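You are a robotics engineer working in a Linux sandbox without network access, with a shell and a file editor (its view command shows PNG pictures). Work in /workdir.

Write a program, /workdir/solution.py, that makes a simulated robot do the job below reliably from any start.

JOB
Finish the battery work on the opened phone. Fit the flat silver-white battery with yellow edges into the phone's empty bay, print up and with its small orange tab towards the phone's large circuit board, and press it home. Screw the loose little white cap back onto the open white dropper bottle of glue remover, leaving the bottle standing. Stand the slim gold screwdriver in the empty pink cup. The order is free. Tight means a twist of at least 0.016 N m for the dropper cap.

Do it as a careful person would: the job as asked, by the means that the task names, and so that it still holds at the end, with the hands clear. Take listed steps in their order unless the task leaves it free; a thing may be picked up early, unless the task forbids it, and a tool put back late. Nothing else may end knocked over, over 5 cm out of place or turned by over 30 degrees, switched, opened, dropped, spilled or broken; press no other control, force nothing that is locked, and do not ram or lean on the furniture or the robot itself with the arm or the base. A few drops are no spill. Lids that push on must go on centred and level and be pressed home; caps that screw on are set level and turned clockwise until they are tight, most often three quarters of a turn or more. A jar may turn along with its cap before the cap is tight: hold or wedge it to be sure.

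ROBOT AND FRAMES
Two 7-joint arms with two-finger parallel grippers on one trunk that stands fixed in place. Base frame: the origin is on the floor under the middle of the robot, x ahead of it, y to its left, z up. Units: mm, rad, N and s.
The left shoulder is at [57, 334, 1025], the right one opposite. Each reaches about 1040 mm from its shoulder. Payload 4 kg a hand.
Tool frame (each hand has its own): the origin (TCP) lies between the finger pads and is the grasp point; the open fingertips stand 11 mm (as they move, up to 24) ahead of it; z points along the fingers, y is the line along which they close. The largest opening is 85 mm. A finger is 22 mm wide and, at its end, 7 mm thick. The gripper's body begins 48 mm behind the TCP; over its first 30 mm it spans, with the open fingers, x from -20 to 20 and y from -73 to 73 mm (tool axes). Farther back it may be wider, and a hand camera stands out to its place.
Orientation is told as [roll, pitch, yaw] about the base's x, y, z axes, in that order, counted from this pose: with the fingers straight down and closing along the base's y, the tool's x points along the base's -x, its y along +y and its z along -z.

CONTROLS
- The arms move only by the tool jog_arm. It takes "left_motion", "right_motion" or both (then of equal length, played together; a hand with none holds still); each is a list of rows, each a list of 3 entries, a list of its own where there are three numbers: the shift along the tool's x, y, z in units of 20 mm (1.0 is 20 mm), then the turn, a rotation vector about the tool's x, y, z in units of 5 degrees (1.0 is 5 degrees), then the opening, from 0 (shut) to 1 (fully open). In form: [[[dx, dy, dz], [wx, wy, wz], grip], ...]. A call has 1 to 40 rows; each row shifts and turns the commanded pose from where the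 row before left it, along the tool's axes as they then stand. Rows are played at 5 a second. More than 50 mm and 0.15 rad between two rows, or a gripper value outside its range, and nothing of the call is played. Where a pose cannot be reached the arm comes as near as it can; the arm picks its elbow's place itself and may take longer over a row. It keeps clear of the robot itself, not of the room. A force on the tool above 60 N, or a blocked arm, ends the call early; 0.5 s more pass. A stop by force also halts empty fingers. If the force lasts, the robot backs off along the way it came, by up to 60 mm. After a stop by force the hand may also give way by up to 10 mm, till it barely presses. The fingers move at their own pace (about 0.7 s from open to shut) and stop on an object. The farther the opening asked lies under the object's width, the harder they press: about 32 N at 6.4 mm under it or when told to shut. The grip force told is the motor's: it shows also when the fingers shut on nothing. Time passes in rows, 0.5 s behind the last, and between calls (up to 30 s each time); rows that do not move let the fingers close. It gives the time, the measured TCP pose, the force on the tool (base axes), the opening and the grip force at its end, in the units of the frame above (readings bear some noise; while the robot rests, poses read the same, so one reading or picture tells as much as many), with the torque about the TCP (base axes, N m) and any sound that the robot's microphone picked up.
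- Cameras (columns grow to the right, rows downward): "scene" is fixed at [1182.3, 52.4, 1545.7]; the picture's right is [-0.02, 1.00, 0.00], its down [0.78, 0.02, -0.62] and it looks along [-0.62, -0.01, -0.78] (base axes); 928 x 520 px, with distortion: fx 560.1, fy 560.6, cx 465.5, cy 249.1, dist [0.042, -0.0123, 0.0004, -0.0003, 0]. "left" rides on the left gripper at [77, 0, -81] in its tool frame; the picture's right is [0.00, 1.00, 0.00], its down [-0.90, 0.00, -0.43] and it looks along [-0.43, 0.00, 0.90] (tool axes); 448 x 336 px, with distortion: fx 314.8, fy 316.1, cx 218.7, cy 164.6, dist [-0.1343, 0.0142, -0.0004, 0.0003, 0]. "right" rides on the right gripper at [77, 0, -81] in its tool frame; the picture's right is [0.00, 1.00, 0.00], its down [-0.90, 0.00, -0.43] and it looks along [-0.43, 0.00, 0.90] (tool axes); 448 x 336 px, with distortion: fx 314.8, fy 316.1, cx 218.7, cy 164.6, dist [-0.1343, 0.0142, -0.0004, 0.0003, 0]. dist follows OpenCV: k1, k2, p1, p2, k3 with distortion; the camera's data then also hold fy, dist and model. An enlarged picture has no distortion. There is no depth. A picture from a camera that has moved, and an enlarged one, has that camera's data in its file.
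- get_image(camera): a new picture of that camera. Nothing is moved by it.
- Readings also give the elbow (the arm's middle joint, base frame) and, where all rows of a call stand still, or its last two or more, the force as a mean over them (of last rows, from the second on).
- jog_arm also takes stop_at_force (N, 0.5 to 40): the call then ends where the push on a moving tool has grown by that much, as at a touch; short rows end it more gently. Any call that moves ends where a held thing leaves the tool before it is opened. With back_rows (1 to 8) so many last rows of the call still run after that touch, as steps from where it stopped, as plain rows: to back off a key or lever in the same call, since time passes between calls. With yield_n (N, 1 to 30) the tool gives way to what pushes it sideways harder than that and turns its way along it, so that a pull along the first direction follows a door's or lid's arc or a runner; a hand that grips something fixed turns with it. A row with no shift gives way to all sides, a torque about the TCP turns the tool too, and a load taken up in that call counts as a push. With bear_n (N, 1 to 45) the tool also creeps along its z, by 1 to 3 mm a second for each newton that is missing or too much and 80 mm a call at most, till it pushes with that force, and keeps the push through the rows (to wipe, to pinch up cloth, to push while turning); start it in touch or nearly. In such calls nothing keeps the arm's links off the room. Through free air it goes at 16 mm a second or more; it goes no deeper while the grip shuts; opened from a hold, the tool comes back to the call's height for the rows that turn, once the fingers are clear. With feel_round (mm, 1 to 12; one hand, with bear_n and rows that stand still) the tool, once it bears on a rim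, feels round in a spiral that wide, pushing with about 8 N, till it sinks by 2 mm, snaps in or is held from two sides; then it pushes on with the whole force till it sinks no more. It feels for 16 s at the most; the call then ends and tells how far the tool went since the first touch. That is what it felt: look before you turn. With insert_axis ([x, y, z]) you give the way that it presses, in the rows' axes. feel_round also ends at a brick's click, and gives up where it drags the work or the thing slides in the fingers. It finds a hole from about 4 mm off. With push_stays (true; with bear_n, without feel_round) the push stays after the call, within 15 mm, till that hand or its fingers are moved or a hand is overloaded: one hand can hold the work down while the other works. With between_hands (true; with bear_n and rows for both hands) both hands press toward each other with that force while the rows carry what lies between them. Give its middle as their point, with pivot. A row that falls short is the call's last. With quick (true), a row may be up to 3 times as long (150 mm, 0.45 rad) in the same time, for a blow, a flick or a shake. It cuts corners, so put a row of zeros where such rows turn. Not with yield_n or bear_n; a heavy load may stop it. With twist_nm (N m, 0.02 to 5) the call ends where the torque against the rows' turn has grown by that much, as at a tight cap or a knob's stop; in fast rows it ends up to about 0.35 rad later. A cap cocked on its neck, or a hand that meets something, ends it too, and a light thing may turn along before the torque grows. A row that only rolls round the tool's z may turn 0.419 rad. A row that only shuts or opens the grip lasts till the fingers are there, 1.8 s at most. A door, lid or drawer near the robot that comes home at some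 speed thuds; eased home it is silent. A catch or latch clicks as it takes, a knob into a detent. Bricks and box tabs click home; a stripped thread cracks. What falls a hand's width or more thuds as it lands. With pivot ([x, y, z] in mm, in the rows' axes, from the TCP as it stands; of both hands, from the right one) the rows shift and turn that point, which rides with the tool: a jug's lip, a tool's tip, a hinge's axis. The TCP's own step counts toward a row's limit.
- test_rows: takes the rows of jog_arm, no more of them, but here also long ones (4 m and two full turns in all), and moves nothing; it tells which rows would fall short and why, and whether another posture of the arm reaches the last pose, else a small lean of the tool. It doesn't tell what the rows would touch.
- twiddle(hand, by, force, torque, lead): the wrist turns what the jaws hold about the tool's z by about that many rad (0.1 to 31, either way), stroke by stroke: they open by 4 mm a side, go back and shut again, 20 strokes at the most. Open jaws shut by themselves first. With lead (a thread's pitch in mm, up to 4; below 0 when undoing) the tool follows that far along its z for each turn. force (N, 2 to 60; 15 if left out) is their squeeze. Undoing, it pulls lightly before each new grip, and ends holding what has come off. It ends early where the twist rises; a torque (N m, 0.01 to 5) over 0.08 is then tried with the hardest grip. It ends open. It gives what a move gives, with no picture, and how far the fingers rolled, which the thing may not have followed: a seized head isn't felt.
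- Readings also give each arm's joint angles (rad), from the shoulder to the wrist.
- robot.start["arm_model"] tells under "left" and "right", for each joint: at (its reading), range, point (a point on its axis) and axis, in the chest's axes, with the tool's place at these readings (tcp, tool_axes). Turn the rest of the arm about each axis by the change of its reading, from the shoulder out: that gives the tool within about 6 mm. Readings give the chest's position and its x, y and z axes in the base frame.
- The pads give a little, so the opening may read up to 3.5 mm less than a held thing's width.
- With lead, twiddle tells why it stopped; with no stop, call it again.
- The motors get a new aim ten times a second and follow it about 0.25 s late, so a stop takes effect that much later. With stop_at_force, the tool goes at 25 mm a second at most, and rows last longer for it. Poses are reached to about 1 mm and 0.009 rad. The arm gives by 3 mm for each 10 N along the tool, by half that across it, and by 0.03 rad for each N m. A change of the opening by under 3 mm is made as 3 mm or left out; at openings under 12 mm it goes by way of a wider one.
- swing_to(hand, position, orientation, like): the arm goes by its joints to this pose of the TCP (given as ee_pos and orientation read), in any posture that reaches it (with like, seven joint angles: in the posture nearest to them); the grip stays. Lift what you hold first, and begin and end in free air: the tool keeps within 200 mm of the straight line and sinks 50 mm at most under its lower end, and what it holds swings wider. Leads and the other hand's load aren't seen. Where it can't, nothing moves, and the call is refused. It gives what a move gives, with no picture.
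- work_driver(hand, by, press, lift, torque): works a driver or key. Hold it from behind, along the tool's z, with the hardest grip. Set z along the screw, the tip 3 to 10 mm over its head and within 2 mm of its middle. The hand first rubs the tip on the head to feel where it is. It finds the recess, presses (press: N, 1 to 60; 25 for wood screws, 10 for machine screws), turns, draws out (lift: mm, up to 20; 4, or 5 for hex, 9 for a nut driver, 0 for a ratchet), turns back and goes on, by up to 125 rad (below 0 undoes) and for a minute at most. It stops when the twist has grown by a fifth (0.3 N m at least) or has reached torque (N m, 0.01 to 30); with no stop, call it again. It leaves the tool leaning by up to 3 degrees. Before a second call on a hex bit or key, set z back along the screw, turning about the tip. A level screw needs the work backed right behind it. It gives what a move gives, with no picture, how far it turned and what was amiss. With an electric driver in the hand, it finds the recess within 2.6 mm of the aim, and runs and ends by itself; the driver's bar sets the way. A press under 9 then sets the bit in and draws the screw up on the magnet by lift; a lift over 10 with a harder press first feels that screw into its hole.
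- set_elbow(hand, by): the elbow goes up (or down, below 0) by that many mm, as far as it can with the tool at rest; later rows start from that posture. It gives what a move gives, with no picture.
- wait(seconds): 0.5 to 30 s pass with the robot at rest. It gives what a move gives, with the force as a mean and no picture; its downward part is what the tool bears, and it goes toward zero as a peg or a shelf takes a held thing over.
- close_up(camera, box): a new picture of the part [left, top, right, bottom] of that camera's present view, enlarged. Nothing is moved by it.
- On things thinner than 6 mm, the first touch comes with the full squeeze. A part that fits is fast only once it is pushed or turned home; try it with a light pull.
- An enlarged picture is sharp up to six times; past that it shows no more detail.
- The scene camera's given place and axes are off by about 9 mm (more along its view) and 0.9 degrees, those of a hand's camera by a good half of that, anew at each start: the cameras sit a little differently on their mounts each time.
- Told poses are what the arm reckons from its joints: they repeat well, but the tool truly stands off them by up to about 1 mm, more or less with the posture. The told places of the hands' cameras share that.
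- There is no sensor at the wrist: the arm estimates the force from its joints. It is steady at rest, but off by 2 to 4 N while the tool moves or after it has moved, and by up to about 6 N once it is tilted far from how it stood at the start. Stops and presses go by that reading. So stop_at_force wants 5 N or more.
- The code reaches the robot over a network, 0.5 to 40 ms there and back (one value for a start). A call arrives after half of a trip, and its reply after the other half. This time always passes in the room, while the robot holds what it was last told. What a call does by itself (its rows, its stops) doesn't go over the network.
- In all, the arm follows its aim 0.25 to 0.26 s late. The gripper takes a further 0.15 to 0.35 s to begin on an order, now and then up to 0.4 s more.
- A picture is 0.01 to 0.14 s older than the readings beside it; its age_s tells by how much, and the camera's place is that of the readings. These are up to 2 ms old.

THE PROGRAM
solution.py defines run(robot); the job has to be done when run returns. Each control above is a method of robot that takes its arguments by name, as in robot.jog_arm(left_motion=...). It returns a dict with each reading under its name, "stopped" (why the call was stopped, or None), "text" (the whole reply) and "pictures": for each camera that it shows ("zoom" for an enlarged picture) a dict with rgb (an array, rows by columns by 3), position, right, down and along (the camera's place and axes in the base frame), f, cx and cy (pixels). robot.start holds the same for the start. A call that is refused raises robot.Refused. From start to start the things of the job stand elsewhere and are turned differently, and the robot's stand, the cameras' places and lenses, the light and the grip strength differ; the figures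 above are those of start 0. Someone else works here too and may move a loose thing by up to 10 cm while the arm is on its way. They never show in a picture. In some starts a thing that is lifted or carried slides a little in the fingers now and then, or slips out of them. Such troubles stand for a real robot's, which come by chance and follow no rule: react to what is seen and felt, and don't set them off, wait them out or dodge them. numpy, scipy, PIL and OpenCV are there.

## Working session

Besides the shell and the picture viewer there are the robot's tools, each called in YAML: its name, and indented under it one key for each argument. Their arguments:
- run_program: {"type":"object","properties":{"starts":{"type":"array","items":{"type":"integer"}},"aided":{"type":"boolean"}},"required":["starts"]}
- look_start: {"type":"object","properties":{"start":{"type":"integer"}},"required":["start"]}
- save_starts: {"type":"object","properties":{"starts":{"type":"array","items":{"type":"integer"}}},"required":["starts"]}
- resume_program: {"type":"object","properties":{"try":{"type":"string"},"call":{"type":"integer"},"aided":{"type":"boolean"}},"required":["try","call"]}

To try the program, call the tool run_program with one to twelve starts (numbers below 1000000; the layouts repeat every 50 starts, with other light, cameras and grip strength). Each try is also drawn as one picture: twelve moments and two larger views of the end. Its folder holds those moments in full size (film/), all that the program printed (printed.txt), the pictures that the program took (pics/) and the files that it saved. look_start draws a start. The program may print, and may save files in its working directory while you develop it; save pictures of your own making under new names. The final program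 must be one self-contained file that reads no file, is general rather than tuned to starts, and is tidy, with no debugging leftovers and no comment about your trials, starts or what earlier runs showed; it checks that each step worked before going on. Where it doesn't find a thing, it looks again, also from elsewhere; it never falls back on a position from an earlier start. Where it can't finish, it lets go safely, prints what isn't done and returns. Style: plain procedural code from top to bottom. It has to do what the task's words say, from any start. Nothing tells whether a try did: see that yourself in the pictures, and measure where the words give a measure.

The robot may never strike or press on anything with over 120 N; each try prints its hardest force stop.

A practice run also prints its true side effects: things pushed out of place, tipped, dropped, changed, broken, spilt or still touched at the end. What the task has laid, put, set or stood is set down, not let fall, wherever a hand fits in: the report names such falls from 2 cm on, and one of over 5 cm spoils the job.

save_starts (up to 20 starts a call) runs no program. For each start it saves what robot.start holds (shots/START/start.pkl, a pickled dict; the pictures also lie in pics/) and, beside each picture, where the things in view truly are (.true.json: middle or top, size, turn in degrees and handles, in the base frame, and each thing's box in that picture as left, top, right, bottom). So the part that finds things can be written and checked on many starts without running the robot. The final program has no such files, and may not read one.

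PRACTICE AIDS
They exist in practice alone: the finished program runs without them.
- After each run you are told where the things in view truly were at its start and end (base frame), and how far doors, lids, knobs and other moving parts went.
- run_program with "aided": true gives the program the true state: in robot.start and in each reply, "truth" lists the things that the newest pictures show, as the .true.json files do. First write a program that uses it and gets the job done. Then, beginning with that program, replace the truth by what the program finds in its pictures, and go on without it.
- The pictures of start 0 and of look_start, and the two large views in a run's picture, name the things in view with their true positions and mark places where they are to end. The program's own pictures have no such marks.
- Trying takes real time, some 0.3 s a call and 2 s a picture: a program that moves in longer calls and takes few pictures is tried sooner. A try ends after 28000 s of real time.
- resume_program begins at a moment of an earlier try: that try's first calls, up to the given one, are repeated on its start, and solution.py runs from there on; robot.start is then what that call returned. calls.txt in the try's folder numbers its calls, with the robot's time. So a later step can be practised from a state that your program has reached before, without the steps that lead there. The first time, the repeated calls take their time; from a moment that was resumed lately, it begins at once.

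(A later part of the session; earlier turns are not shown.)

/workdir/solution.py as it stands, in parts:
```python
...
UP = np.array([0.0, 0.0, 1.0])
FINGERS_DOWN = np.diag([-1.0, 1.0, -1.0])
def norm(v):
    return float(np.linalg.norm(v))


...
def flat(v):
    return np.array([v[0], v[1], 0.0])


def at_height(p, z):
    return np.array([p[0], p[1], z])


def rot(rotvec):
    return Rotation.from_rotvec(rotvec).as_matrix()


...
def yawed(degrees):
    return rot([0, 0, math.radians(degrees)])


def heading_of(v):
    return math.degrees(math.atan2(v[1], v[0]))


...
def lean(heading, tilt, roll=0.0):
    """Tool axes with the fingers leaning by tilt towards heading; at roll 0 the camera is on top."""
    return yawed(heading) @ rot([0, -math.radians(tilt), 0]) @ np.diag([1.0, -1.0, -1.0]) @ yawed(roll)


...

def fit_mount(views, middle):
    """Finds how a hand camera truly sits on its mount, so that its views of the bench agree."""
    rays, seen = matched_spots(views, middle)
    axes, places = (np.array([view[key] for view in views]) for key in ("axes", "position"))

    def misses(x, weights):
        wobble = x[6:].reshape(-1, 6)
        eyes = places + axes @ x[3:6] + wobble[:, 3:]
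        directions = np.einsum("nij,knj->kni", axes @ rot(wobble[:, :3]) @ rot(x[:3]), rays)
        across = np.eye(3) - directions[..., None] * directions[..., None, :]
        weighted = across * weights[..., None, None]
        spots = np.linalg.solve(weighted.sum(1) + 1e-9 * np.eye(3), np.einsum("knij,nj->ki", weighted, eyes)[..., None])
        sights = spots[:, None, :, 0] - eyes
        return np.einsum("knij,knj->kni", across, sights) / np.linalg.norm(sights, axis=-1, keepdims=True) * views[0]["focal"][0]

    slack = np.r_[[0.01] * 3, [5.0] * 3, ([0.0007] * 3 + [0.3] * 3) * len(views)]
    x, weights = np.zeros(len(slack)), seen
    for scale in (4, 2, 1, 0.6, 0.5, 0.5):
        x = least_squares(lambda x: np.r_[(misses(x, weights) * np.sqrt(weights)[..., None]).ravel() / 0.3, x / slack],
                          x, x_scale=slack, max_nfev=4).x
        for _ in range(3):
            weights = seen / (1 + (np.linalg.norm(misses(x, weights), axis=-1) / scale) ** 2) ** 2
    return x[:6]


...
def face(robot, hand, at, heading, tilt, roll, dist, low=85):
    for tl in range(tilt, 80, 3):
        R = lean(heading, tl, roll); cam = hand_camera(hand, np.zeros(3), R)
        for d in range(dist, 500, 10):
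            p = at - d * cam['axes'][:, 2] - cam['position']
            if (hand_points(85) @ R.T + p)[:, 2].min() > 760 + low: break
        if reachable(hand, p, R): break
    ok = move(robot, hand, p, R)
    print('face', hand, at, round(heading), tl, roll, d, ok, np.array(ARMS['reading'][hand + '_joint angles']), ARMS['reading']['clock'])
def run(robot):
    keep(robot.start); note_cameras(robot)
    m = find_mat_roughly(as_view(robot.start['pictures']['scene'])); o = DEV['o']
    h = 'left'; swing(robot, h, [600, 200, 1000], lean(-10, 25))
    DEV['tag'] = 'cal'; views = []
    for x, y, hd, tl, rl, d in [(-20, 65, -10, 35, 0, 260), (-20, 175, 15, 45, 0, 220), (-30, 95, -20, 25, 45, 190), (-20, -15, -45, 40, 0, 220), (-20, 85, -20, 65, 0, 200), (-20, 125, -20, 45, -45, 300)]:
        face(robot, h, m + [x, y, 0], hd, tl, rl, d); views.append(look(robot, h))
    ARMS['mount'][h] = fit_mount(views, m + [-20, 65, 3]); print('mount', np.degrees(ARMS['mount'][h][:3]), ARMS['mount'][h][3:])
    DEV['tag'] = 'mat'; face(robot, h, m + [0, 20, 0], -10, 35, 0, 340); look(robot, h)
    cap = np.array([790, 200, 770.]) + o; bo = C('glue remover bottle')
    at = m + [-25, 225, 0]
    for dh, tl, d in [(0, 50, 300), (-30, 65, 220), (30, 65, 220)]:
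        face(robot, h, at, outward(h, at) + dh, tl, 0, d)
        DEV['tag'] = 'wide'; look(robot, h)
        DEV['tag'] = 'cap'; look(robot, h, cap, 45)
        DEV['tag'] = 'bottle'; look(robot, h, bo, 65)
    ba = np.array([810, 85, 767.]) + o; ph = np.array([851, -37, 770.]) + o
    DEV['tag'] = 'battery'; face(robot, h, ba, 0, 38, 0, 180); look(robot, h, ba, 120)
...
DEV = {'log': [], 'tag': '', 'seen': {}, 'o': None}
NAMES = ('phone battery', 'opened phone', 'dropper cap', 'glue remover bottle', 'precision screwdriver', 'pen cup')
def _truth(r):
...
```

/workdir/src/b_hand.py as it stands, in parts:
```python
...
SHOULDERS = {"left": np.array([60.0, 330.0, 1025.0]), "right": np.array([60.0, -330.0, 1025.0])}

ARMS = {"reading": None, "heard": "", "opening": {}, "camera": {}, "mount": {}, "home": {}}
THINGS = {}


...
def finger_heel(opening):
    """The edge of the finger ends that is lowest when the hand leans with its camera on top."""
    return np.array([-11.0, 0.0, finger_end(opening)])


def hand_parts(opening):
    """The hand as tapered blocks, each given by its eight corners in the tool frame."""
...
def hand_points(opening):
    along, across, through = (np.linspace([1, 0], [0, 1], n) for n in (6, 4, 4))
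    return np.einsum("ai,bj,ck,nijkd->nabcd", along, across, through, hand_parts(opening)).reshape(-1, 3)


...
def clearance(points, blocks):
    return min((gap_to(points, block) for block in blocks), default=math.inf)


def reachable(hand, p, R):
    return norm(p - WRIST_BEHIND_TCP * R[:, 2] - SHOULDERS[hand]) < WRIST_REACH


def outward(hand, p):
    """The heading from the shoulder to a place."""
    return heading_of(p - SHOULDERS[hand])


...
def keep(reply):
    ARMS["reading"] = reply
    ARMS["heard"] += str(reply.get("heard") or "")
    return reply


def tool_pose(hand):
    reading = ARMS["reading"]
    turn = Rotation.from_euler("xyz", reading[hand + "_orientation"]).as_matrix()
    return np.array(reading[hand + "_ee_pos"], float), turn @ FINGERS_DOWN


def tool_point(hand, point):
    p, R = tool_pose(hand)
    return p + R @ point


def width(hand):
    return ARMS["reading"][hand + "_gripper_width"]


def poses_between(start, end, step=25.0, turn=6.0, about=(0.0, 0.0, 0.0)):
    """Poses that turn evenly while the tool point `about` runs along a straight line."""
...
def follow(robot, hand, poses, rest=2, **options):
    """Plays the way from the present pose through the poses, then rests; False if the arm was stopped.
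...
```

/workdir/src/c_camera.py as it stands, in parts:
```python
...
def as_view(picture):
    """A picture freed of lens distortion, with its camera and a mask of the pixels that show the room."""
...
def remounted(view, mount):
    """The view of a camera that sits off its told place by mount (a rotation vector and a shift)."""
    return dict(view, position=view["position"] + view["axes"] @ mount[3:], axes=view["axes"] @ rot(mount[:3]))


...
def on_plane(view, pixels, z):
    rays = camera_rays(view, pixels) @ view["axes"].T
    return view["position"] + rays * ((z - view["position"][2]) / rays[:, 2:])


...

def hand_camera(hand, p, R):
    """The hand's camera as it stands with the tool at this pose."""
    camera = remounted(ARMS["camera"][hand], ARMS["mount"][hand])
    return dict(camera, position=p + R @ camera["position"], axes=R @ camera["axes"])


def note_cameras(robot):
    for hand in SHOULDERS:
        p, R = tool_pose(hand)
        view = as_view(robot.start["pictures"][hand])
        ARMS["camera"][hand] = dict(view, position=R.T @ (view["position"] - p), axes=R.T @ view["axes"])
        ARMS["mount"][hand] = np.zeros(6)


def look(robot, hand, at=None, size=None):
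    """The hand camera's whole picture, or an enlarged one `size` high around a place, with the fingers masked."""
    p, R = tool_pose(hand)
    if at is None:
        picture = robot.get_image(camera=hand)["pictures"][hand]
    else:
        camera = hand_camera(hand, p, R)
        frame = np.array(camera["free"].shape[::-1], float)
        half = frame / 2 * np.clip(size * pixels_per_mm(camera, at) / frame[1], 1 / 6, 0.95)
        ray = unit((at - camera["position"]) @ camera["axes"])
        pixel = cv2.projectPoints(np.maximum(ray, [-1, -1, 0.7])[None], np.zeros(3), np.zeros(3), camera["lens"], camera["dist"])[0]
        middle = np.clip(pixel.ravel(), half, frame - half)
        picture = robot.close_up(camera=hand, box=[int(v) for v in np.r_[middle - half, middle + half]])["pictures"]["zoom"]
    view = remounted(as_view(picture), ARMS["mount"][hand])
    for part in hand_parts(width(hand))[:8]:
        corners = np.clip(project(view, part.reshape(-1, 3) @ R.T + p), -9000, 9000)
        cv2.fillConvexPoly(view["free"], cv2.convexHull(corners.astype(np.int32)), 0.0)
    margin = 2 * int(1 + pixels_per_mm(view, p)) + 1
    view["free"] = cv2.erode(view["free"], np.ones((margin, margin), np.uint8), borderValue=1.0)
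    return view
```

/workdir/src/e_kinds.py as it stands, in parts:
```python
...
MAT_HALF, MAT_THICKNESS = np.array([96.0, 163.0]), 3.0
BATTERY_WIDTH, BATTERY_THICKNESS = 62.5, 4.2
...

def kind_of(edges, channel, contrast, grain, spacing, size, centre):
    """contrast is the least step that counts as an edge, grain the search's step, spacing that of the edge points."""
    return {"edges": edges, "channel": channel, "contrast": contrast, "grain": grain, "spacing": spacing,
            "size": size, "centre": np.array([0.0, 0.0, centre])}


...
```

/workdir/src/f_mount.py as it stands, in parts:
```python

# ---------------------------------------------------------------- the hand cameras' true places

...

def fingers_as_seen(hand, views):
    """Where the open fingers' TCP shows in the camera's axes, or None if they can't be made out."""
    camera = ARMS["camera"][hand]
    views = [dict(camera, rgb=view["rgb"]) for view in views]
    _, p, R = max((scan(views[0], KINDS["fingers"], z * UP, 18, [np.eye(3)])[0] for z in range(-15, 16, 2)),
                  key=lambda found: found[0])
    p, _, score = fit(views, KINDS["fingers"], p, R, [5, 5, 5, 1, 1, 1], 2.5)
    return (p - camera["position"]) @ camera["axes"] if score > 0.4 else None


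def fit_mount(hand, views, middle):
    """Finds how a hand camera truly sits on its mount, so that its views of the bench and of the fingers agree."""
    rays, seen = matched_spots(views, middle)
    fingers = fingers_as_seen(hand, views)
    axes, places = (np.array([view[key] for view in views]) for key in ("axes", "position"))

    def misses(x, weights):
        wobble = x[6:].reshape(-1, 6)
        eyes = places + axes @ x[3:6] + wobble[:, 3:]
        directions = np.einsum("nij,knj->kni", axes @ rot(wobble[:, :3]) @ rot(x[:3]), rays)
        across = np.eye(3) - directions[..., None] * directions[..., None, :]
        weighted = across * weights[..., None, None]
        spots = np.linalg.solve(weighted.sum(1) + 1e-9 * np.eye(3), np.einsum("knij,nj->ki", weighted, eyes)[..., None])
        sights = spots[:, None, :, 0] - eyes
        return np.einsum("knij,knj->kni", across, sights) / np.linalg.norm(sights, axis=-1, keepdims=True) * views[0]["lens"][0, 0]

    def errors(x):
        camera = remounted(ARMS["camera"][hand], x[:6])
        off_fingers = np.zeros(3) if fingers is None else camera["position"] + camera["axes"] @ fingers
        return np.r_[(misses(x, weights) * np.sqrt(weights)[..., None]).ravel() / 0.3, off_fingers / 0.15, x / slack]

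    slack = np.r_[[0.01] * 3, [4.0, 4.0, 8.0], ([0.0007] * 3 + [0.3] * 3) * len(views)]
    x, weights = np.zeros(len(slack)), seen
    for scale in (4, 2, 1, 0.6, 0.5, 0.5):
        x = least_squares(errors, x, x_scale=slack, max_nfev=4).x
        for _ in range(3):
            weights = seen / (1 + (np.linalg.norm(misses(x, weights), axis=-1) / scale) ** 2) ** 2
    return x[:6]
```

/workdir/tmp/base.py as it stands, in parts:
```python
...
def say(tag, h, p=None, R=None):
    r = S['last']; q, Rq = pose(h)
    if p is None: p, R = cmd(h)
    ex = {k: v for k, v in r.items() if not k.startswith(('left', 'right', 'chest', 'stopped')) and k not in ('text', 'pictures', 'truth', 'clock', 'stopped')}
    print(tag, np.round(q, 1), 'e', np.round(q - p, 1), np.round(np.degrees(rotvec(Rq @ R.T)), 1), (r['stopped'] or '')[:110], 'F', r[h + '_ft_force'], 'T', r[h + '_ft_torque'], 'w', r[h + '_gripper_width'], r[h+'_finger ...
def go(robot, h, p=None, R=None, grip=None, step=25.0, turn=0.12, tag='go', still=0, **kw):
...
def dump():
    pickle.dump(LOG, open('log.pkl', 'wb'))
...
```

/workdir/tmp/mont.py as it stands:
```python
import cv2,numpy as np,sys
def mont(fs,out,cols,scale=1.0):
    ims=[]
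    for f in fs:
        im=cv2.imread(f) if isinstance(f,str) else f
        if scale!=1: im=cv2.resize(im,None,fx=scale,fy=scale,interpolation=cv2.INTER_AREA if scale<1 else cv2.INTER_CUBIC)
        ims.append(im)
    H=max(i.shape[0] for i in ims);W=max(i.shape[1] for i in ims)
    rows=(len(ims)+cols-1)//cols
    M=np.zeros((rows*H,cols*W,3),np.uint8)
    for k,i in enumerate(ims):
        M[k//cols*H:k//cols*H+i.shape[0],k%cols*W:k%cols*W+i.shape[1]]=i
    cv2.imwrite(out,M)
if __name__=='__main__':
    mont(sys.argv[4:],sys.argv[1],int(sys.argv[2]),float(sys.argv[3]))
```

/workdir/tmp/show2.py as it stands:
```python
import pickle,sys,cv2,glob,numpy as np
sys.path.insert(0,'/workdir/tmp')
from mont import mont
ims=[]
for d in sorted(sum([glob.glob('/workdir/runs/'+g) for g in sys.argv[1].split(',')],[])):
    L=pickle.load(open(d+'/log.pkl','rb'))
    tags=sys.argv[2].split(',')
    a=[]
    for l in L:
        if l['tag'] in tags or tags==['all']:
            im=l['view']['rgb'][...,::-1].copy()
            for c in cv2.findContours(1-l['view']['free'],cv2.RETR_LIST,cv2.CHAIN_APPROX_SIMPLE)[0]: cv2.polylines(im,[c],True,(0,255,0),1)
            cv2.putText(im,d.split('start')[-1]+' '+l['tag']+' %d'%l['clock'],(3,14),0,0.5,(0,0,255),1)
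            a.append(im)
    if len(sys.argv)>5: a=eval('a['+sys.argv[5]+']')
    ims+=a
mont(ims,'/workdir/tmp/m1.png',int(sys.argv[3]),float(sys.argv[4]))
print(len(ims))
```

```bash
cd /workdir && cp -r src tmp/src_ctx3 && python - <<'EOF'
import re
def sub(path, old, new, count=1):
    s = open(path).read()
    assert old in s, (path, old)
    open(path, 'w').write(s.replace(old, new) if count == 0 else s.replace(old, new, count))

sub('src/b_hand.py', '''ARMS = {"reading": None, "heard": "", "opening": {}, "camera": {}, "mount": {}, "home": {}}
THINGS = {}
''', '''ARMS = {"reading": None, "heard": "", "opening": {}, "posture": {}, "camera": None, "mount": np.zeros(6)}
THINGS = {}
''')
sub('src/c_camera.py', '''def hand_camera(hand, p, R):
    """The hand's camera as it stands with the tool at this pose."""
    camera = remounted(ARMS["camera"][hand], ARMS["mount"][hand])
    return dict(camera, position=p + R @ camera["position"], axes=R @ camera["axes"])


def note_cameras(robot):
    for hand in SHOULDERS:
        p, R = tool_pose(hand)
        view = as_view(robot.start["pictures"][hand])
        ARMS["camera"][hand] = dict(view, position=R.T @ (view["position"] - p), axes=R.T @ view["axes"])
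        ARMS["mount"][hand] = np.zeros(6)


def look(robot, hand, at=None, size=None):
    """The hand camera's whole picture, or an enlarged one `size` high around a place, with the fingers masked."""
    p, R = tool_pose(hand)
    if at is None:
        picture = robot.get_image(camera=hand)["pictures"][hand]
    else:
        camera = hand_camera(hand, p, R)
''', '''def hand_camera(p, R):
    """The left hand's camera, which does all the close looking, as it stands with the tool at this pose."""
    camera = remounted(ARMS["camera"], ARMS["mount"])
    return dict(camera, position=p + R @ camera["position"], axes=R @ camera["axes"])


def look(robot, at=None, size=None):
    """The hand camera's whole picture, or an enlarged one `size` high around a place, with the fingers masked."""
    p, R = tool_pose("left")
    if at is None:
        picture = robot.get_image(camera="left")["pictures"]["left"]
    else:
        camera = hand_camera(p, R)
''')
sub('src/c_camera.py', 'robot.close_up(camera=hand,', 'robot.close_up(camera="left",')
sub('src/c_camera.py', 'ARMS["mount"][hand])\n    for part in hand_parts(width(hand))', 'ARMS["mount"])\n    for part in hand_parts(width("left"))')
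s = open('src/f_mount.py').read()
s = s.replace('ARMS["camera"][hand]', 'ARMS["camera"]').replace('fingers_as_seen(hand, views)', 'fingers_as_seen(views)').replace('fit_mount(hand, views, middle)', 'fit_mount(views, middle)')
s = s.replace("the hand cameras' true places", "the hand camera's true place").replace("Finds how a hand camera", "Finds how the hand camera")
open('src/f_mount.py', 'w').write(s)

s = open('src/e_kinds.py').read()
s = s[:s.index('def kind_of(')] + '''UPRIGHT = [np.eye(3)]
LYING_FLAT = [yawed(heading) for heading in range(0, 360, 5)]
ON_ITS_SIDE = [turn @ rot([0, math.pi / 2, 0]) for turn in LYING_FLAT]

# contrast is the least step that counts as an edge, grain the step of a search, spacing that of the edge points and
# sure the least agreement that is believed. size and centre frame a close picture. At rest a thing has one of its
# turns and its origin is `rest` over the bench, give or take slack (see fit).
KINDS = {
    "fingers": dict(edges=finger_edges, channel=lightness, contrast=0.03, grain=1.0, spacing=8.0),
    "mat": dict(edges=mat_edges, channel=blueness, contrast=0.15, grain=3.0, spacing=30.0),
    "boards": dict(edges=board_edges, channel=lightness, contrast=0.06, grain=2.0, spacing=8.0),
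    "phone": dict(edges=phone_edges, channel=lightness, contrast=0.06, grain=2.5, spacing=10.0, sure=0.72,
                  size=170, centre=0, turns=LYING_FLAT, rest=6.5, slack=(5, 5, 3, 0.5, 5, 5)),
    "battery": dict(edges=battery_edges, channel=warmth, contrast=0.12, grain=2.0, spacing=9.0, sure=0.75,
                    size=115, centre=0, turns=LYING_FLAT, rest=BATTERY_THICKNESS, slack=(5, 5, 8, 8, 8, 5)),
    "cap": dict(edges=cap_edges, channel=lightness, contrast=0.015, grain=0.8, spacing=2.5, sure=0.55,
                size=32, centre=10, turns=UPRIGHT, rest=0.0, slack=(3, 3, 0.05, 0.1, 0.1, 0.1)),
    "bottle": dict(edges=bottle_edges, channel=lightness, contrast=0.015, grain=1.0, spacing=4.0, sure=0.45,
                   size=52, centre=21, turns=UPRIGHT, rest=0.0, slack=(3, 3, 0.05, 0.1, 0.1, 0.1)),
    "cup": dict(edges=cup_edges, channel=pinkness, contrast=0.07, grain=2.0, spacing=9.0, sure=0.6,
                size=100, centre=32, turns=UPRIGHT, rest=0.0, slack=(5, 5, 0.1, 0.1, 0.1, 0.1)),
    "driver": dict(edges=driver_edges, channel=warmth, contrast=0.2, grain=2.0, spacing=6.0, sure=0.7,
                   size=120, centre=0, turns=ON_ITS_SIDE, rest=4.8, slack=(5, 5, 0.3, 5, 0.5, 0.1)),
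}
'''
open('src/e_kinds.py', 'w').write(s)
EOF
cat > src/g_bench.py <<'EOF'


# ---------------------------------------------------------------- getting about the bench

BENCH_HEIGHT = 760.0
HEADROOM = 70.0
WORK_AREA = np.array([(-105.0, -200.0), (105.0, 370.0)])
READY = {"left": (np.array([600.0, 200.0, 1000.0]), lean(-10, 25)), "right": (np.array([600.0, -260.0, 1050.0]), lean(10, 25, -70))}

# Equipment crowds the bench around the work area: x and y on the mat, heading, half sizes, height.
EQUIPMENT = [(262, -50, 0, (150, 180), 185), (262, 330, 0, (150, 200), 65), (20, 337, 5, (85, 48), 18),
             (-14, -332, -116, (77, 86), 165), (-84, -362, -110, (100, 25), 177), (-77, -255, 0, (14, 14), 90)]
# The room that a thing takes around and over its origin: half sizes, radius, height.
BULK = {"phone": [((88, 37), 0, 11)], "cap": [((0, 0), 7, 21)], "cup": [((0, 0), 26, 61)],
        "bottle": [((0, 0), 11.5, 32), ((0, 0), 7, 39)]}


def on_mat(x, y, z=0.0):
    p, R = THINGS["mat"]
    return p + R @ [x, y, z]


def floor_at(p):
    """The height of the mat, or of the table where the place is beside the mat."""
    middle, R = THINGS["mat"]
    return middle[2] - MAT_THICKNESS * (np.abs((p - middle) @ R)[:2] > MAT_HALF).any()


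def obstacles(*but):
    """Blocks for the equipment and for the things as they were last seen."""
    middle, R = THINGS["mat"]
    blocks = [(on_mat(x, y), heading_of(R[:, 0]) + heading, half_sizes, 0, middle[2] + height)
              for x, y, heading, half_sizes, height in EQUIPMENT]
    return blocks + [(p, heading_of(R[:, 0]), half_sizes, radius, p[2] + height) for name, (p, R) in THINGS.items()
                     for half_sizes, radius, height in BULK.get(name, []) if name not in but]


def room_at(poses, opening, blocks):
    points = hand_points(opening)
    return min(clearance(points @ R.T + p, blocks) for p, R in poses)


def roomiest(hand, choices, opening, blocks, enough):
    """Of several lists of poses that are all in reach, the first that leaves enough room, or else the most."""
    choices = [poses for poses in choices if all(reachable(hand, *pose) for pose in poses)]
    rooms = [min(enough, room_at(poses, opening, blocks)) for poses in choices]
    return choices[int(np.argmax(rooms))] if choices and max(rooms) > 0 else None


def travel(robot, hand, p, R, step=25.0):
    """Goes to a pose, in an arch if the straight way would come too near to something."""
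    start, blocks = tool_pose(hand), obstacles()
    needed = min(15.0, room_at([start, (p, R)], width(hand), blocks) - 2)
    for rise in (0, 30, 60, 100, 150):
        corners = [start, (start[0] + rise * UP, start[1]), (p + rise * UP, R)]
        way = [pose for pair in zip(corners, corners[1:]) for pose in poses_between(*pair, step)]
        if room_at(way, width(hand), blocks) > needed:
            break
    if rise:
        follow(robot, hand, way)
        if not move(robot, hand, *way[-1], step):
            return False
    return move(robot, hand, p, R, step)


def go_home(robot, hand):
    """Takes the hand to its ready pose, with the arm in the posture that it first had there."""
    p, R = READY[hand]
    options = {"like": ARMS["posture"][hand]} if hand in ARMS["posture"] else {}
    if options:
        travel(robot, hand, p, R)
    orientation = Rotation.from_matrix(R @ FINGERS_DOWN).as_euler("xyz").tolist()
    keep(robot.swing_to(hand=hand, position=p.tolist(), orientation=orientation, **options))
    ARMS["posture"].setdefault(hand, list(ARMS["reading"][hand + "_joint angles"]))


def face(robot, at, distance, aside=0.0, tilt=45.0, roll=0.0):
    """Points the hand camera at a place; it keeps farther off for room and leans more for reach where it has to."""
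    blocks = obstacles() + [(at, 0, (1000, 1000), 0, on_mat(0, 0, HEADROOM - 15)[2])]
    for R in (lean(outward("left", at) + aside, steeper, roll) for steeper in np.arange(tilt, 81, 3)):
        camera = hand_camera(np.zeros(3), R)
        for p in (at - farther * camera["axes"][:, 2] - camera["position"] for farther in distance + np.arange(0, 300, 10)):
            if room_at([(p, R)], width("left"), blocks) > 15:
                break
        if reachable("left", p, R):
            return travel(robot, "left", p, R)
    return False


# ---------------------------------------------------------------- finding the things

# Views for finding the camera's true place: x and y on the mat, distance, aside, tilt, roll.
SURVEY = [(-20, 65, 260, 10, 35, 0), (-20, 175, 220, 25, 45, 0), (-30, 95, 190, 0, 25, 45), (-20, -15, 220, -20, 40, 0),
          (-20, 85, 200, 0, 65, 0), (-20, 125, 300, -5, 45, -45), (0, 20, 360, 10, 40, 0)]


def mat_in_scene(view):
    """The middle of the largest patch of the mat's blue, or None."""
    red, green, blue = (cv2.GaussianBlur(view["rgb"], (0, 0), 1) + 10).transpose(2, 0, 1)
    mask = (blue > 1.5 * red) & (green > 1.3 * red) & (green > 0.5 * blue) & (green < 0.9 * blue) & (blue > 80)
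    mask = cv2.morphologyEx(mask.astype(np.uint8), cv2.MORPH_OPEN, np.ones((3, 3), np.uint8))
    if mask.sum() < 500:
        return None
    _, labels, stats, _ = cv2.connectedComponentsWithStats(cv2.morphologyEx(mask, cv2.MORPH_CLOSE, np.ones((9, 9), np.uint8)))
    areas = stats[1:, cv2.CC_STAT_AREA]
    rows, columns = np.nonzero(np.isin(labels, 1 + np.flatnonzero(areas > 0.15 * areas.max())) & (mask > 0))
    middle = cv2.minAreaRect(on_plane(view, np.c_[columns, rows], BENCH_HEIGHT)[:, :2].astype(np.float32))[0]
    return at_height(middle, BENCH_HEIGHT)


def survey(robot):
    """Finds the mat, and how the hand camera sits on its mount; False if the mat can't be made out."""
    middle = mat_in_scene(as_view(robot.get_image(camera="scene")["pictures"]["scene"]))
    if middle is None:
        return False
    THINGS["mat"] = middle, np.eye(3)
    p, R = tool_pose("left")
    view = as_view(robot.get_image(camera="left")["pictures"]["left"])
    ARMS["camera"], ARMS["mount"] = dict(view, position=R.T @ (view["position"] - p), axes=R.T @ view["axes"]), np.zeros(6)
    go_home(robot, "left")
    views = []
    for x, y, *stance in SURVEY:
        face(robot, on_mat(x, y), *stance)
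        views.append(look(robot))
    ARMS["mount"] = fit_mount(views, on_mat(*SURVEY[0][:2], 5))
    views = [remounted(view, ARMS["mount"]) for view in views]
    _, p, R = scan(views[-1], KINDS["mat"], middle, 60, [yawed(heading) for heading in range(-30, 31, 2)])[0]
    p, R, score = fit(views, KINDS["mat"], p, R, (10, 10, 10, 0.01, 0.01, 3), 8.0)
    THINGS["mat"] = p, yawed(heading_of(R[:, 0]))
    return score > 0.4


def sight(robot, name, p, R, spread=6.0, slack=None):
    """Looks closely for a thing near a pose; gives the view and the thing's pose, or None if it isn't there."""
    kind = KINDS[name]
    view = look(robot, p + kind["centre"] * R[:, 2], kind["size"] + 2 * spread)
    _, p, R = scan(view, kind, p, spread, [R])[0]
    p, R, score = fit([view], kind, p, R, slack or kind["slack"], 2 * kind["grain"])
    return view, (p, R) if score > kind["sure"] else None


def confirm(robot, name, p, R):
    """Notes a thing's pose if it shows there from two sides."""
    kind, views = KINDS[name], []
    for aside, tilt in ((0, 45), (-25, 60), (25, 60)):
        face(robot, p + kind["centre"] * R[:, 2], max(200, 1.2 * kind["size"]), aside, tilt)
        view, pose = sight(robot, name, p, R)
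        if pose:
            views, (p, R) = views + [view], pose
        if len(views) == 2:
            p, R, score = fit(views, kind, p, R, kind["slack"], kind["grain"])
            if score > kind["sure"]:
                THINGS[name] = p, R
            return score > kind["sure"]
        if aside and not views:
            break
    return False


def locate(robot, name):
    """Finds a thing: where it was last seen or tile by tile over the work area, and then again from other sides."""
    kind = KINDS[name]
    pitch = 105 if kind["size"] < 60 else 210
    (xs, ys) = (np.linspace(low + pitch / 2, high - pitch / 2, math.ceil((high - low) / pitch)) for low, high in WORK_AREA.T)
    near = [THINGS[name][0]] if name in THINGS else []
    tiles = sorted((on_mat(x, y) for x in xs for y in ys), key=lambda p: norm(p - (near + [READY["left"][0]])[0]))
    for aside, tilt in ((0, 48), (-25, 62), (25, 62)):
        for tile in near + tiles:
            tile = at_height(tile, floor_at(tile) + kind["rest"])
            face(robot, tile + kind["centre"] * UP, 130 + pitch, aside, tilt)
            view = look(robot, tile + kind["centre"] * UP, pitch + 0.7 * kind["size"])
            for score, p, R in scan(view, kind, tile, 0.6 * pitch, kind["turns"], 2):
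                if score > 0.6 * kind["sure"] and confirm(robot, name, at_height(p, floor_at(p) + kind["rest"]), R):
                    return True
    THINGS.pop(name, None)
    return False


def still_there(robot, name):
    """Checks from where the camera stands that a thing is where it was last seen."""
    _, pose = sight(robot, name, *THINGS[name])
    return pose is not None and norm(flat(pose[0] - THINGS[name][0])) < 2.5
EOF
cat > tmp/devlog.py <<'EOF'


# ---- development hooks (never part of the final file)
import builtins, pickle, traceback, time
_OUT = open('out.txt', 'w')
def print(*a, **k):
    builtins.print(*a, file=_OUT, flush=True, **k)
np.set_printoptions(precision=2, suppress=True, linewidth=200)
DEV = {'log': [], 'stack': [], 'seen': {}, 'o': None, 'quiet': 0}
NAMES = {'phone battery': 'battery', 'opened phone': 'phone', 'dropper cap': 'cap', 'glue remover bottle': 'bottle', 'precision screwdriver': 'driver', 'pen cup': 'cup'}
def _clock(): return (ARMS['reading'] or {}).get('clock')
def _ind(): return '  ' * len(DEV['stack'])
def _truth(r):
    for t in r.get('truth') or []:
        if t['name'] == 'opened phone' and DEV['o'] is None: DEV['o'] = np.array(t['centre']) - [851, -37, 772]
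    for t in r.get('truth') or []:
        if t['name'] in NAMES and not (t['name'] == 'dropper cap' and t['centre'][0] - DEV['o'][0] > 985):
            n = NAMES[t['name']]; old = DEV.setdefault('told', {}).get(n)
            if old is None or norm(np.subtract(old['centre'], t['centre'])) > 2.5 or abs(old['tilt'] - t['tilt']) > 3:
                print(_ind() + 'TRUTH', n, t['centre'], t['yaw'], t['tilt'], 't', _clock()); DEV['told'][n] = t
            DEV['seen'][n] = t
def C(n): return np.array(DEV['seen'][n]['centre'], float)
class Spy:
    def __init__(s, robot):
        s.r = robot; s.start = robot.start; s.Refused = robot.Refused; s.n = 0; _truth(robot.start)
    def __getattr__(s, name):
        def call(**k):
            s.n += 1; DEV['calls'] = s.n
            r = getattr(s.r, name)(**k); _truth(r)
            if r.get('heard'): print(_ind() + 'HEARD', r['heard'], r.get('clock'))
            if r.get('stopped') and 'as much as was asked' not in r['stopped']: print(_ind() + 'STOPPED:', r['stopped'][:100], r.get('clock'))
            return r
        return call
def _fmt(v):
    if isinstance(v, Spy): return ''
    if isinstance(v, dict): return ''
    if isinstance(v, np.ndarray):
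        if v.shape == (3, 3): return 'E' + str(Rotation.from_matrix(v).as_euler('xyz', degrees=True).round(1))
        return str(v.round(2)) if v.size < 8 else '..'
    if isinstance(v, (tuple, list)): return '(' + ' '.join(_fmt(a) for a in v[:6]) + ')'
    if isinstance(v, (float, np.floating)): return '%.2f' % v
    return str(v)
def _trace(name, args=True, enter=False, only_false=False):
    f = globals()[name]
    def g(*a, **k):
        label = name + ' ' + (' '.join(x for x in map(_fmt, a[:args] if args is not True else a) if x) if args else '')
        if enter: print(_ind() + '>', label, 't', _clock(), 'call', DEV.get('calls'))
        DEV['stack'].append(name + ''.join(':' + x for x in a[1:2] if isinstance(x, str)))
        try: r = f(*a, **k)
        finally: DEV['stack'].pop()
        if not (only_false and r): print(_ind() + label, '->', _fmt(r), 't', _clock())
        return r
    globals()[name] = g
_look = look
def look(robot, at=None, size=None):
    v = _look(robot, at, size)
    DEV['log'].append(dict(tag='/'.join(DEV['stack']), at=at, size=size, view=dict(v, rgb=v['rgb'].astype(np.uint8), free=v['free'].astype(np.uint8)), seen=dict(DEV['seen']), pose=tool_pose('left'), right=tool_pose('right'), width=width('left'), o=DEV['o'], things=dict(THINGS), clock=_clock(), fits=[], call=DEV['calls']))
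    return v
def _kind(kind): return [n for n, k in KINDS.items() if k['edges'] is kind['edges']][0]
_fit = fit
def fit(views, kind, p, R, slack, reach):
    r = _fit(views, kind, p, R, slack, reach); n = _kind(kind)
    if DEV['log']: DEV['log'][-1]['fits'].append((n, len(views), p, R, slack, reach, r))
    print(_ind() + 'fit', n, len(views), _fmt(r), '#%d' % (len(DEV['log']) - 1))
    return r
_scan = scan
def scan(view, kind, middle, half, turns, count=1):
    r = _scan(view, kind, middle, half, turns, count)
    if half > 30: print(_ind() + 'scan', _kind(kind), middle.round(0), ' '.join('%.2f %s' % (s, p[:2].round(0)) for s, p, R in r), '#%d' % (len(DEV['log']) - 1))
    return r
_feel = feel
def feel(robot, hand, by):
    p = tool_pose(hand)[0]; r = _feel(robot, hand, by)
    print(_ind() + 'feel', r, 'went', (tool_pose(hand)[0] - p).round(1), 'heel', tool_point(hand, finger_heel(width(hand))).round(1), 'F', ARMS['reading'][hand + '_ft_force'])
    return r
_move = move
def move(robot, hand, p, R, *a, **k):
    r = _move(robot, hand, p, R, *a, **k)
    if not r: print(_ind() + 'MOVE FAILED', hand, _fmt((p, R)), 'at', _fmt(tool_pose(hand)), np.array(ARMS['reading'][hand + '_joint angles']))
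    return r
_trace('sight', 0, only_false=True)
for _n in ('face', 'travel', 'settle', 'roomiest'): _trace(_n, 2, only_false=True)
for _n in ('locate',): _trace(_n, 2, enter=True)
for _n in ('confirm', 'still_there', 'fit_mount'): _trace(_n, 2)
for _n in list(globals()):
    if callable(globals()[_n]) and _n.startswith(('pick_', 'lay_', 'press_b', 'screw_', 'stand_', 'set_cap', 'fit_battery', 'nudge', 'drag', 'right_cap', 'survey', 'put_')): _trace(_n, 0, enter=True)
    elif callable(globals()[_n]) and _n.endswith(('_is_home', '_is_down', '_in_cup', 'seat_offset', 'cap_height')): _trace(_n, 0)
_run = run
def run(robot):
    t0 = time.time()
    try: _run(Spy(robot))
    except Exception:
        print(traceback.format_exc()); builtins.print(traceback.format_exc()[-600:])
    finally:
        print('END', _clock(), 'calls', DEV.get('calls'), 'pics', len(DEV['log']), 'real', round(time.time() - t0))
        for n, t in DEV['seen'].items(): print('  ', n, t['centre'], t['yaw'], t['tilt'])
        pickle.dump(DEV['log'], open('log.pkl', 'wb'))
EOF
cat > tmp/t_loc.py <<'EOF'


def run(robot):
    keep(robot.start)
    survey(robot)
    for name in ("cup", "driver", "phone", "battery", "bottle", "cap"):
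        locate(robot, name)
        if name in THINGS and name in DEV['seen']: print('ERR', name, (THINGS[name][0] - C(name)).round(1))
    go_home(robot, "left")
EOF
cat src/[a-g]_*.py tmp/t_loc.py tmp/devlog.py > solution.py; python -c "import ast;ast.parse(open('solution.py').read())"; wc -l solution.py
```

```text
920 solution.py
```

run_program:
  starts: [1]
  aided: true

```text
start 1: the program ran to its end; ended at 122 s after 89 calls; force stops 0; side effects: none; picture: runs/020_start1/film.png
truly, at the start (base frame, mm): opened phone middle [851.0, -37.0, 772.0], turned -99.0 degrees; glue remover bottle middle [864.0, 225.0, 779.0], turned 62.0 degrees; precision screwdriver middle [775.0, -153.0, 767.0], turned 0.0 degrees; cup top [825.0, -160.0, 767.0], turned -90.0 degrees; temperature down key middle [793.0, -273.0, 868.0], slid to -0.0 (shut 0.0, open 2.0); temperature up key middle [783.0, -295.0, 868.0], slid to -0.0 (shut 0.0, open 2.0); air flow dial middle [783.0, -282.0, 834.0], turned to 120.0 degrees (shut 0.0, open 240.0); hot air handpiece middle [780.0, -389.0, 854.0], turned -108.0 degrees; pen cup middle [825.0, -160.0, 793.0], turned -90.0 degrees; charging port board middle [782.0, -26.0, 768.0], turned -99.0 degrees; glue wad middle [831.0, -194.0, 763.0], turned -91.0 degrees; near clamp screw middle [786.0, 293.0, 772.0], turned to -0.0 degrees (shut -3240.0, open 3240.0); hot air station middle [838.0, -351.0, 843.0], turned -114.0 degrees; volume key middle [858.0, -100.0, 764.0], turned -90.0 degrees; dropper cap middle [790.0, 200.0, 770.0], turned -90.0 degrees; earthing lead middle [744.0, -350.0, 701.0]
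truly, at the end (base frame, mm): opened phone middle [851.0, -37.0, 772.0], turned -99.0 degrees; glue remover bottle middle [864.0, 225.0, 779.0], turned 62.0 degrees; precision screwdriver middle [775.0, -153.0, 767.0], turned 0.0 degrees; cup top [825.0, -160.0, 767.0], turned -90.0 degrees; dropper cap middle [790.0, 200.0, 770.0], turned -90.0 degrees; near clamp screw middle [786.0, 293.0, 772.0], turned to -0.0 degrees (shut -3240.0, open 3240.0); tape scrap middle [819.0, 177.0, 760.0], turned -90.0 degrees; temperature down key middle [793.0, -273.0, 868.0], slid to -0.0 (shut 0.0, open 2.0); temperature up key middle [783.0, -295.0, 868.0], slid to -0.0 (shut 0.0, open 2.0); phone battery middle [817.0, 85.0, 765.0], turned -90.0 degrees; near holder jaw middle [834.0, 299.0, 776.0], slid to 0.0 (shut -18.0, open 18.0); air flow dial middle [783.0, -282.0, 834.0], turned to 120.0 degrees (shut 0.0, open 240.0); hot air handpiece middle [780.0, -389.0, 854.0], turned -108.0 degrees; charging port board middle [782.0, -26.0, 768.0], turned -99.0 degrees; board holder middle [868.0, 315.0, 770.0], turned -83.0 degrees; pen cup middle [825.0, -160.0, 793.0], turned -90.0 degrees
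truly, parts that move: temperature down key slides from 0 (shut) to 2 (open) mm: -0 at the start, -0 to -0 on the way, -0 at the end; temperature up key slides from 0 (shut) to 2 (open) mm: -0 at the start, -0 to -0 on the way, -0 at the end; air flow dial turns from 0 (shut) to 240 (open) degrees: 120 at the start, 120 to 120 on the way, 120 at the end; near clamp screw turns from -3240 (shut) to 3240 (open) degrees: -0 at the start, -0 to -0 on the way, -0 at the end; near holder jaw slides from -18 (shut) to 18 (open) mm: 0 at the start, 0 to 0 on the way, 0 at the end; far holder jaw slides from -18 (shut) to 18 (open) mm: 0 at the start, 0 to 0 on the way, 0 at the end; far clamp screw turns from -3240 (shut) to 3240 (open) degrees: 0 at the start, 0 to 0 on the way, 0 at the end
```

```bash
cd /workdir && cat runs/020_start1/out.txt; sed -i "s/if l\['tag'\] in tags or tags==\['all'\]:/if any(t in l['tag'] for t in tags) or tags==['all']:/; s/cv2.putText(im,d.split('start')\[-1\]+' '+l\['tag'\]+' %d'%l\['clock'\]/cv2.putText(im,d.split('start')[-1]+' #%d '%L.index(l)+l['tag'][-34:]/" tmp/show2.py; sed -i 's/for l in L:$/for i,l in enumerate(L):/; s/L.index(l)/i/' tmp/show2.py; python tmp/show2.py 020_start1 all 7 0.6
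```

```text
TRUTH phone [851.0, -37.0, 772.0] -99.0 4 t None
TRUTH bottle [864.0, 225.0, 779.0] 62.0 0 t None
TRUTH driver [775.0, -153.0, 767.0] 0.0 90 t None
TRUTH cup [825.0, -160.0, 793.0] -90.0 0 t None
TRUTH cap [790.0, 200.0, 770.0] -90.0 0 t None
> survey  t 0.0 call None
  TRUTH battery [817.0, 85.0, 765.0] -90.0 0 t 0.0
    fit fingers 7 ([-3.33 -3.77  9.44] E[ 0.3 -0.  -0.4] 0.88) #6
  fit_mount (     ) [835.89  34.98 765.  ] -> [-0.01  0.    0.01  3.61  0.21 -9.68] t 26.4
  scan mat [856. -30. 760.] 0.69 [856. -24.] #6
  fit mat 7 ([851.56 -25.16 762.25] E[ 0.  -0.   1.7] 0.68) #6
survey  -> True t 26.4
> locate cup t 26.4 call 17
  scan cup [844. 240. 759.] 0.27 [820. 294.] 0.25 [962. 126.] #7
  scan cup [849.  60. 762.] 0.31 [889.  64.] 0.28 [961. 108.] #8
  scan cup [ 854. -120.  762.] 0.75 [ 824. -160.] 0.35 [ 970. -104.] #9
      fit cup 1 ([ 824.42 -161.33  762.27] E[-0. -0.  0.] 0.95) #10
      fit cup 1 ([ 824.25 -161.15  762.24] E[-0.1 -0.   0. ] 0.93) #11
    fit cup 2 ([ 824.39 -161.32  762.21] E[-0.1 -0.1  0. ] 0.95) #11
  confirm cup -> True t 39.5
locate cup -> True t 39.5
ERR cup [ -0.6  -1.3 -30.8]
> locate driver t 39.5 call 27
  scan driver [844. 240. 764.] 0.43 [892. 144.] 0.43 [880. 144.] #12
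      fit driver 1 ([892.55 143.95 764.06] E[-0.6 90.   0.7] 0.37) #13
      fit driver 1 ([893.49 145.17 764.06] E[-0.6 90.   0.7] 0.36) #14
  confirm driver -> False t 48.8
      fit driver 1 ([886.47 143.53 764.06] E[-0.6 90.   0.7] 0.36) #15
      fit driver 1 ([875.97 144.96 764.06] E[ 179.4   90.  -179.3] 0.37) #16
  confirm driver -> False t 53.2
  scan driver [849.  60. 767.] 0.64 [961. -66.] 0.56 [961. -54.] #17
      fit driver 1 ([957.74 -68.85 764.05] E[178.8  90.  -93.7] 0.20) #18
      fit driver 1 ([958.86 -73.95 764.06] E[179.5  90.  -94.5] 0.43) #19
  confirm driver -> False t 61.6
      fit driver 1 ([957.54 -60.46 764.06] E[178.   90.  -92.8] 0.34) #20
      fit driver 1 ([958.91 -61.13 764.05] E[179.2  90.  -94.1] 0.43) #21
  confirm driver -> False t 66.0
  scan driver [ 854. -120.  767.] 0.94 [ 774. -154.] 0.83 [ 772. -172.] #22
      fit driver 1 ([ 774.38 -153.76  767.  ] E[ 0.1 89.9 89.9] 0.91) #23
      fit driver 1 ([ 774.14 -153.85  766.98] E[ 0.  89.8 89.9] 0.89) #24
    fit driver 2 ([ 774.32 -153.88  766.92] E[-0.  89.7 89.9] 0.89) #24
  confirm driver -> True t 73.7
locate driver -> True t 73.7
ERR driver [-0.7 -0.9 -0.1]
> locate phone t 73.7 call 53
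  scan phone [844. 240. 766.] 0.46 [853. 306.] 0.40 [920. 314.] #25
      fit phone 1 ([852.9  304.24 765.96] E[-0.   0.1  5.9] 0.42) #26
      fit phone 1 ([856.05 304.16 763.3 ] E[-0.  -2.3  5.6] 0.37) #27
  confirm phone -> False t 82.4
  scan phone [849.  60. 769.] 0.90 [838. -36.] 0.50 [841. -36.] #28
      fit phone 1 ([838.42 -36.32 768.88] E[ 0.1 -3.1 -9.1] 0.94) #29
      fit phone 1 ([837.97 -36.91 769.13] E[-0.1 -2.9 -9.2] 0.95) #30
    fit phone 2 ([837.67 -36.08 770.74] E[ 0.4 -2.4 -9.3] 0.93) #30
  confirm phone -> True t 91.0
locate phone -> True t 91.0
ERR phone [-13.3   0.9  -1.3]
> locate battery t 91.0 call 65
  scan battery [844. 240. 763.] 0.33 [904. 120.] 0.31 [936. 356.] #31
  scan battery [849.  60. 766.] 0.80 [809.  84.] 0.72 [811.  84.] #32
      fit battery 1 ([810.11  83.6  766.04] E[-0.1  0.1 -0. ] 0.98) #33
      fit battery 1 ([810.07  82.42 765.48] E[ 0.1 -0.4 -0.1] 0.98) #34
    fit battery 2 ([810.37  82.41 764.79] E[ 0.5 -0.9  0.1] 0.97) #34
  confirm battery -> True t 101.9
locate battery -> True t 101.9
ERR battery [-6.6 -2.6 -0.2]
> locate bottle t 101.9 call 73
  scan bottle [793. 198. 759.] 0.34 [856. 224.] 0.30 [852. 249.] #35
      fit bottle 1 ([857.42 223.88 759.25] E[-0. -0.  0.] 0.35) #36
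      fit bottle 1 ([863.35 223.78 759.26] E[0. 0. 0.] 0.51) #37
      fit bottle 1 ([864.88 223.29 759.26] E[-0. -0.  0.] 0.61) #38
    fit bottle 2 ([864.74 223.19 759.27] E[-0.1  0.  -0. ] 0.46) #38
  confirm bottle -> True t 111.1
locate bottle -> True t 111.1
ERR bottle [  0.7  -1.8 -19.7]
> locate cap t 111.1 call 81
  scan cap [793. 198. 759.] 0.55 [789. 199.] 0.33 [832. 146.] #39
      fit cap 1 ([789.92 197.95 759.25] E[-0. -0.  0.] 0.60) #40
      fit cap 1 ([789.79 198.03 759.25] E[ 0. -0. -0.] 0.65) #41
    fit cap 2 ([789.9  197.96 759.25] E[ 0. -0. -0.] 0.62) #41
  confirm cap -> True t 116.7
locate cap -> True t 116.7
ERR cap [ -0.1  -2.  -10.8]
END 122.4 calls 89 pics 42 real 190
   phone [851.0, -37.0, 772.0] -99.0 4
   bottle [864.0, 225.0, 779.0] 62.0 0
   driver [775.0, -153.0, 767.0] 0.0 90
   cup [825.0, -160.0, 793.0] -90.0 0
   cap [790.0, 200.0, 770.0] -90.0 0
   battery [817.0, 85.0, 765.0] -90.0 0
42
```

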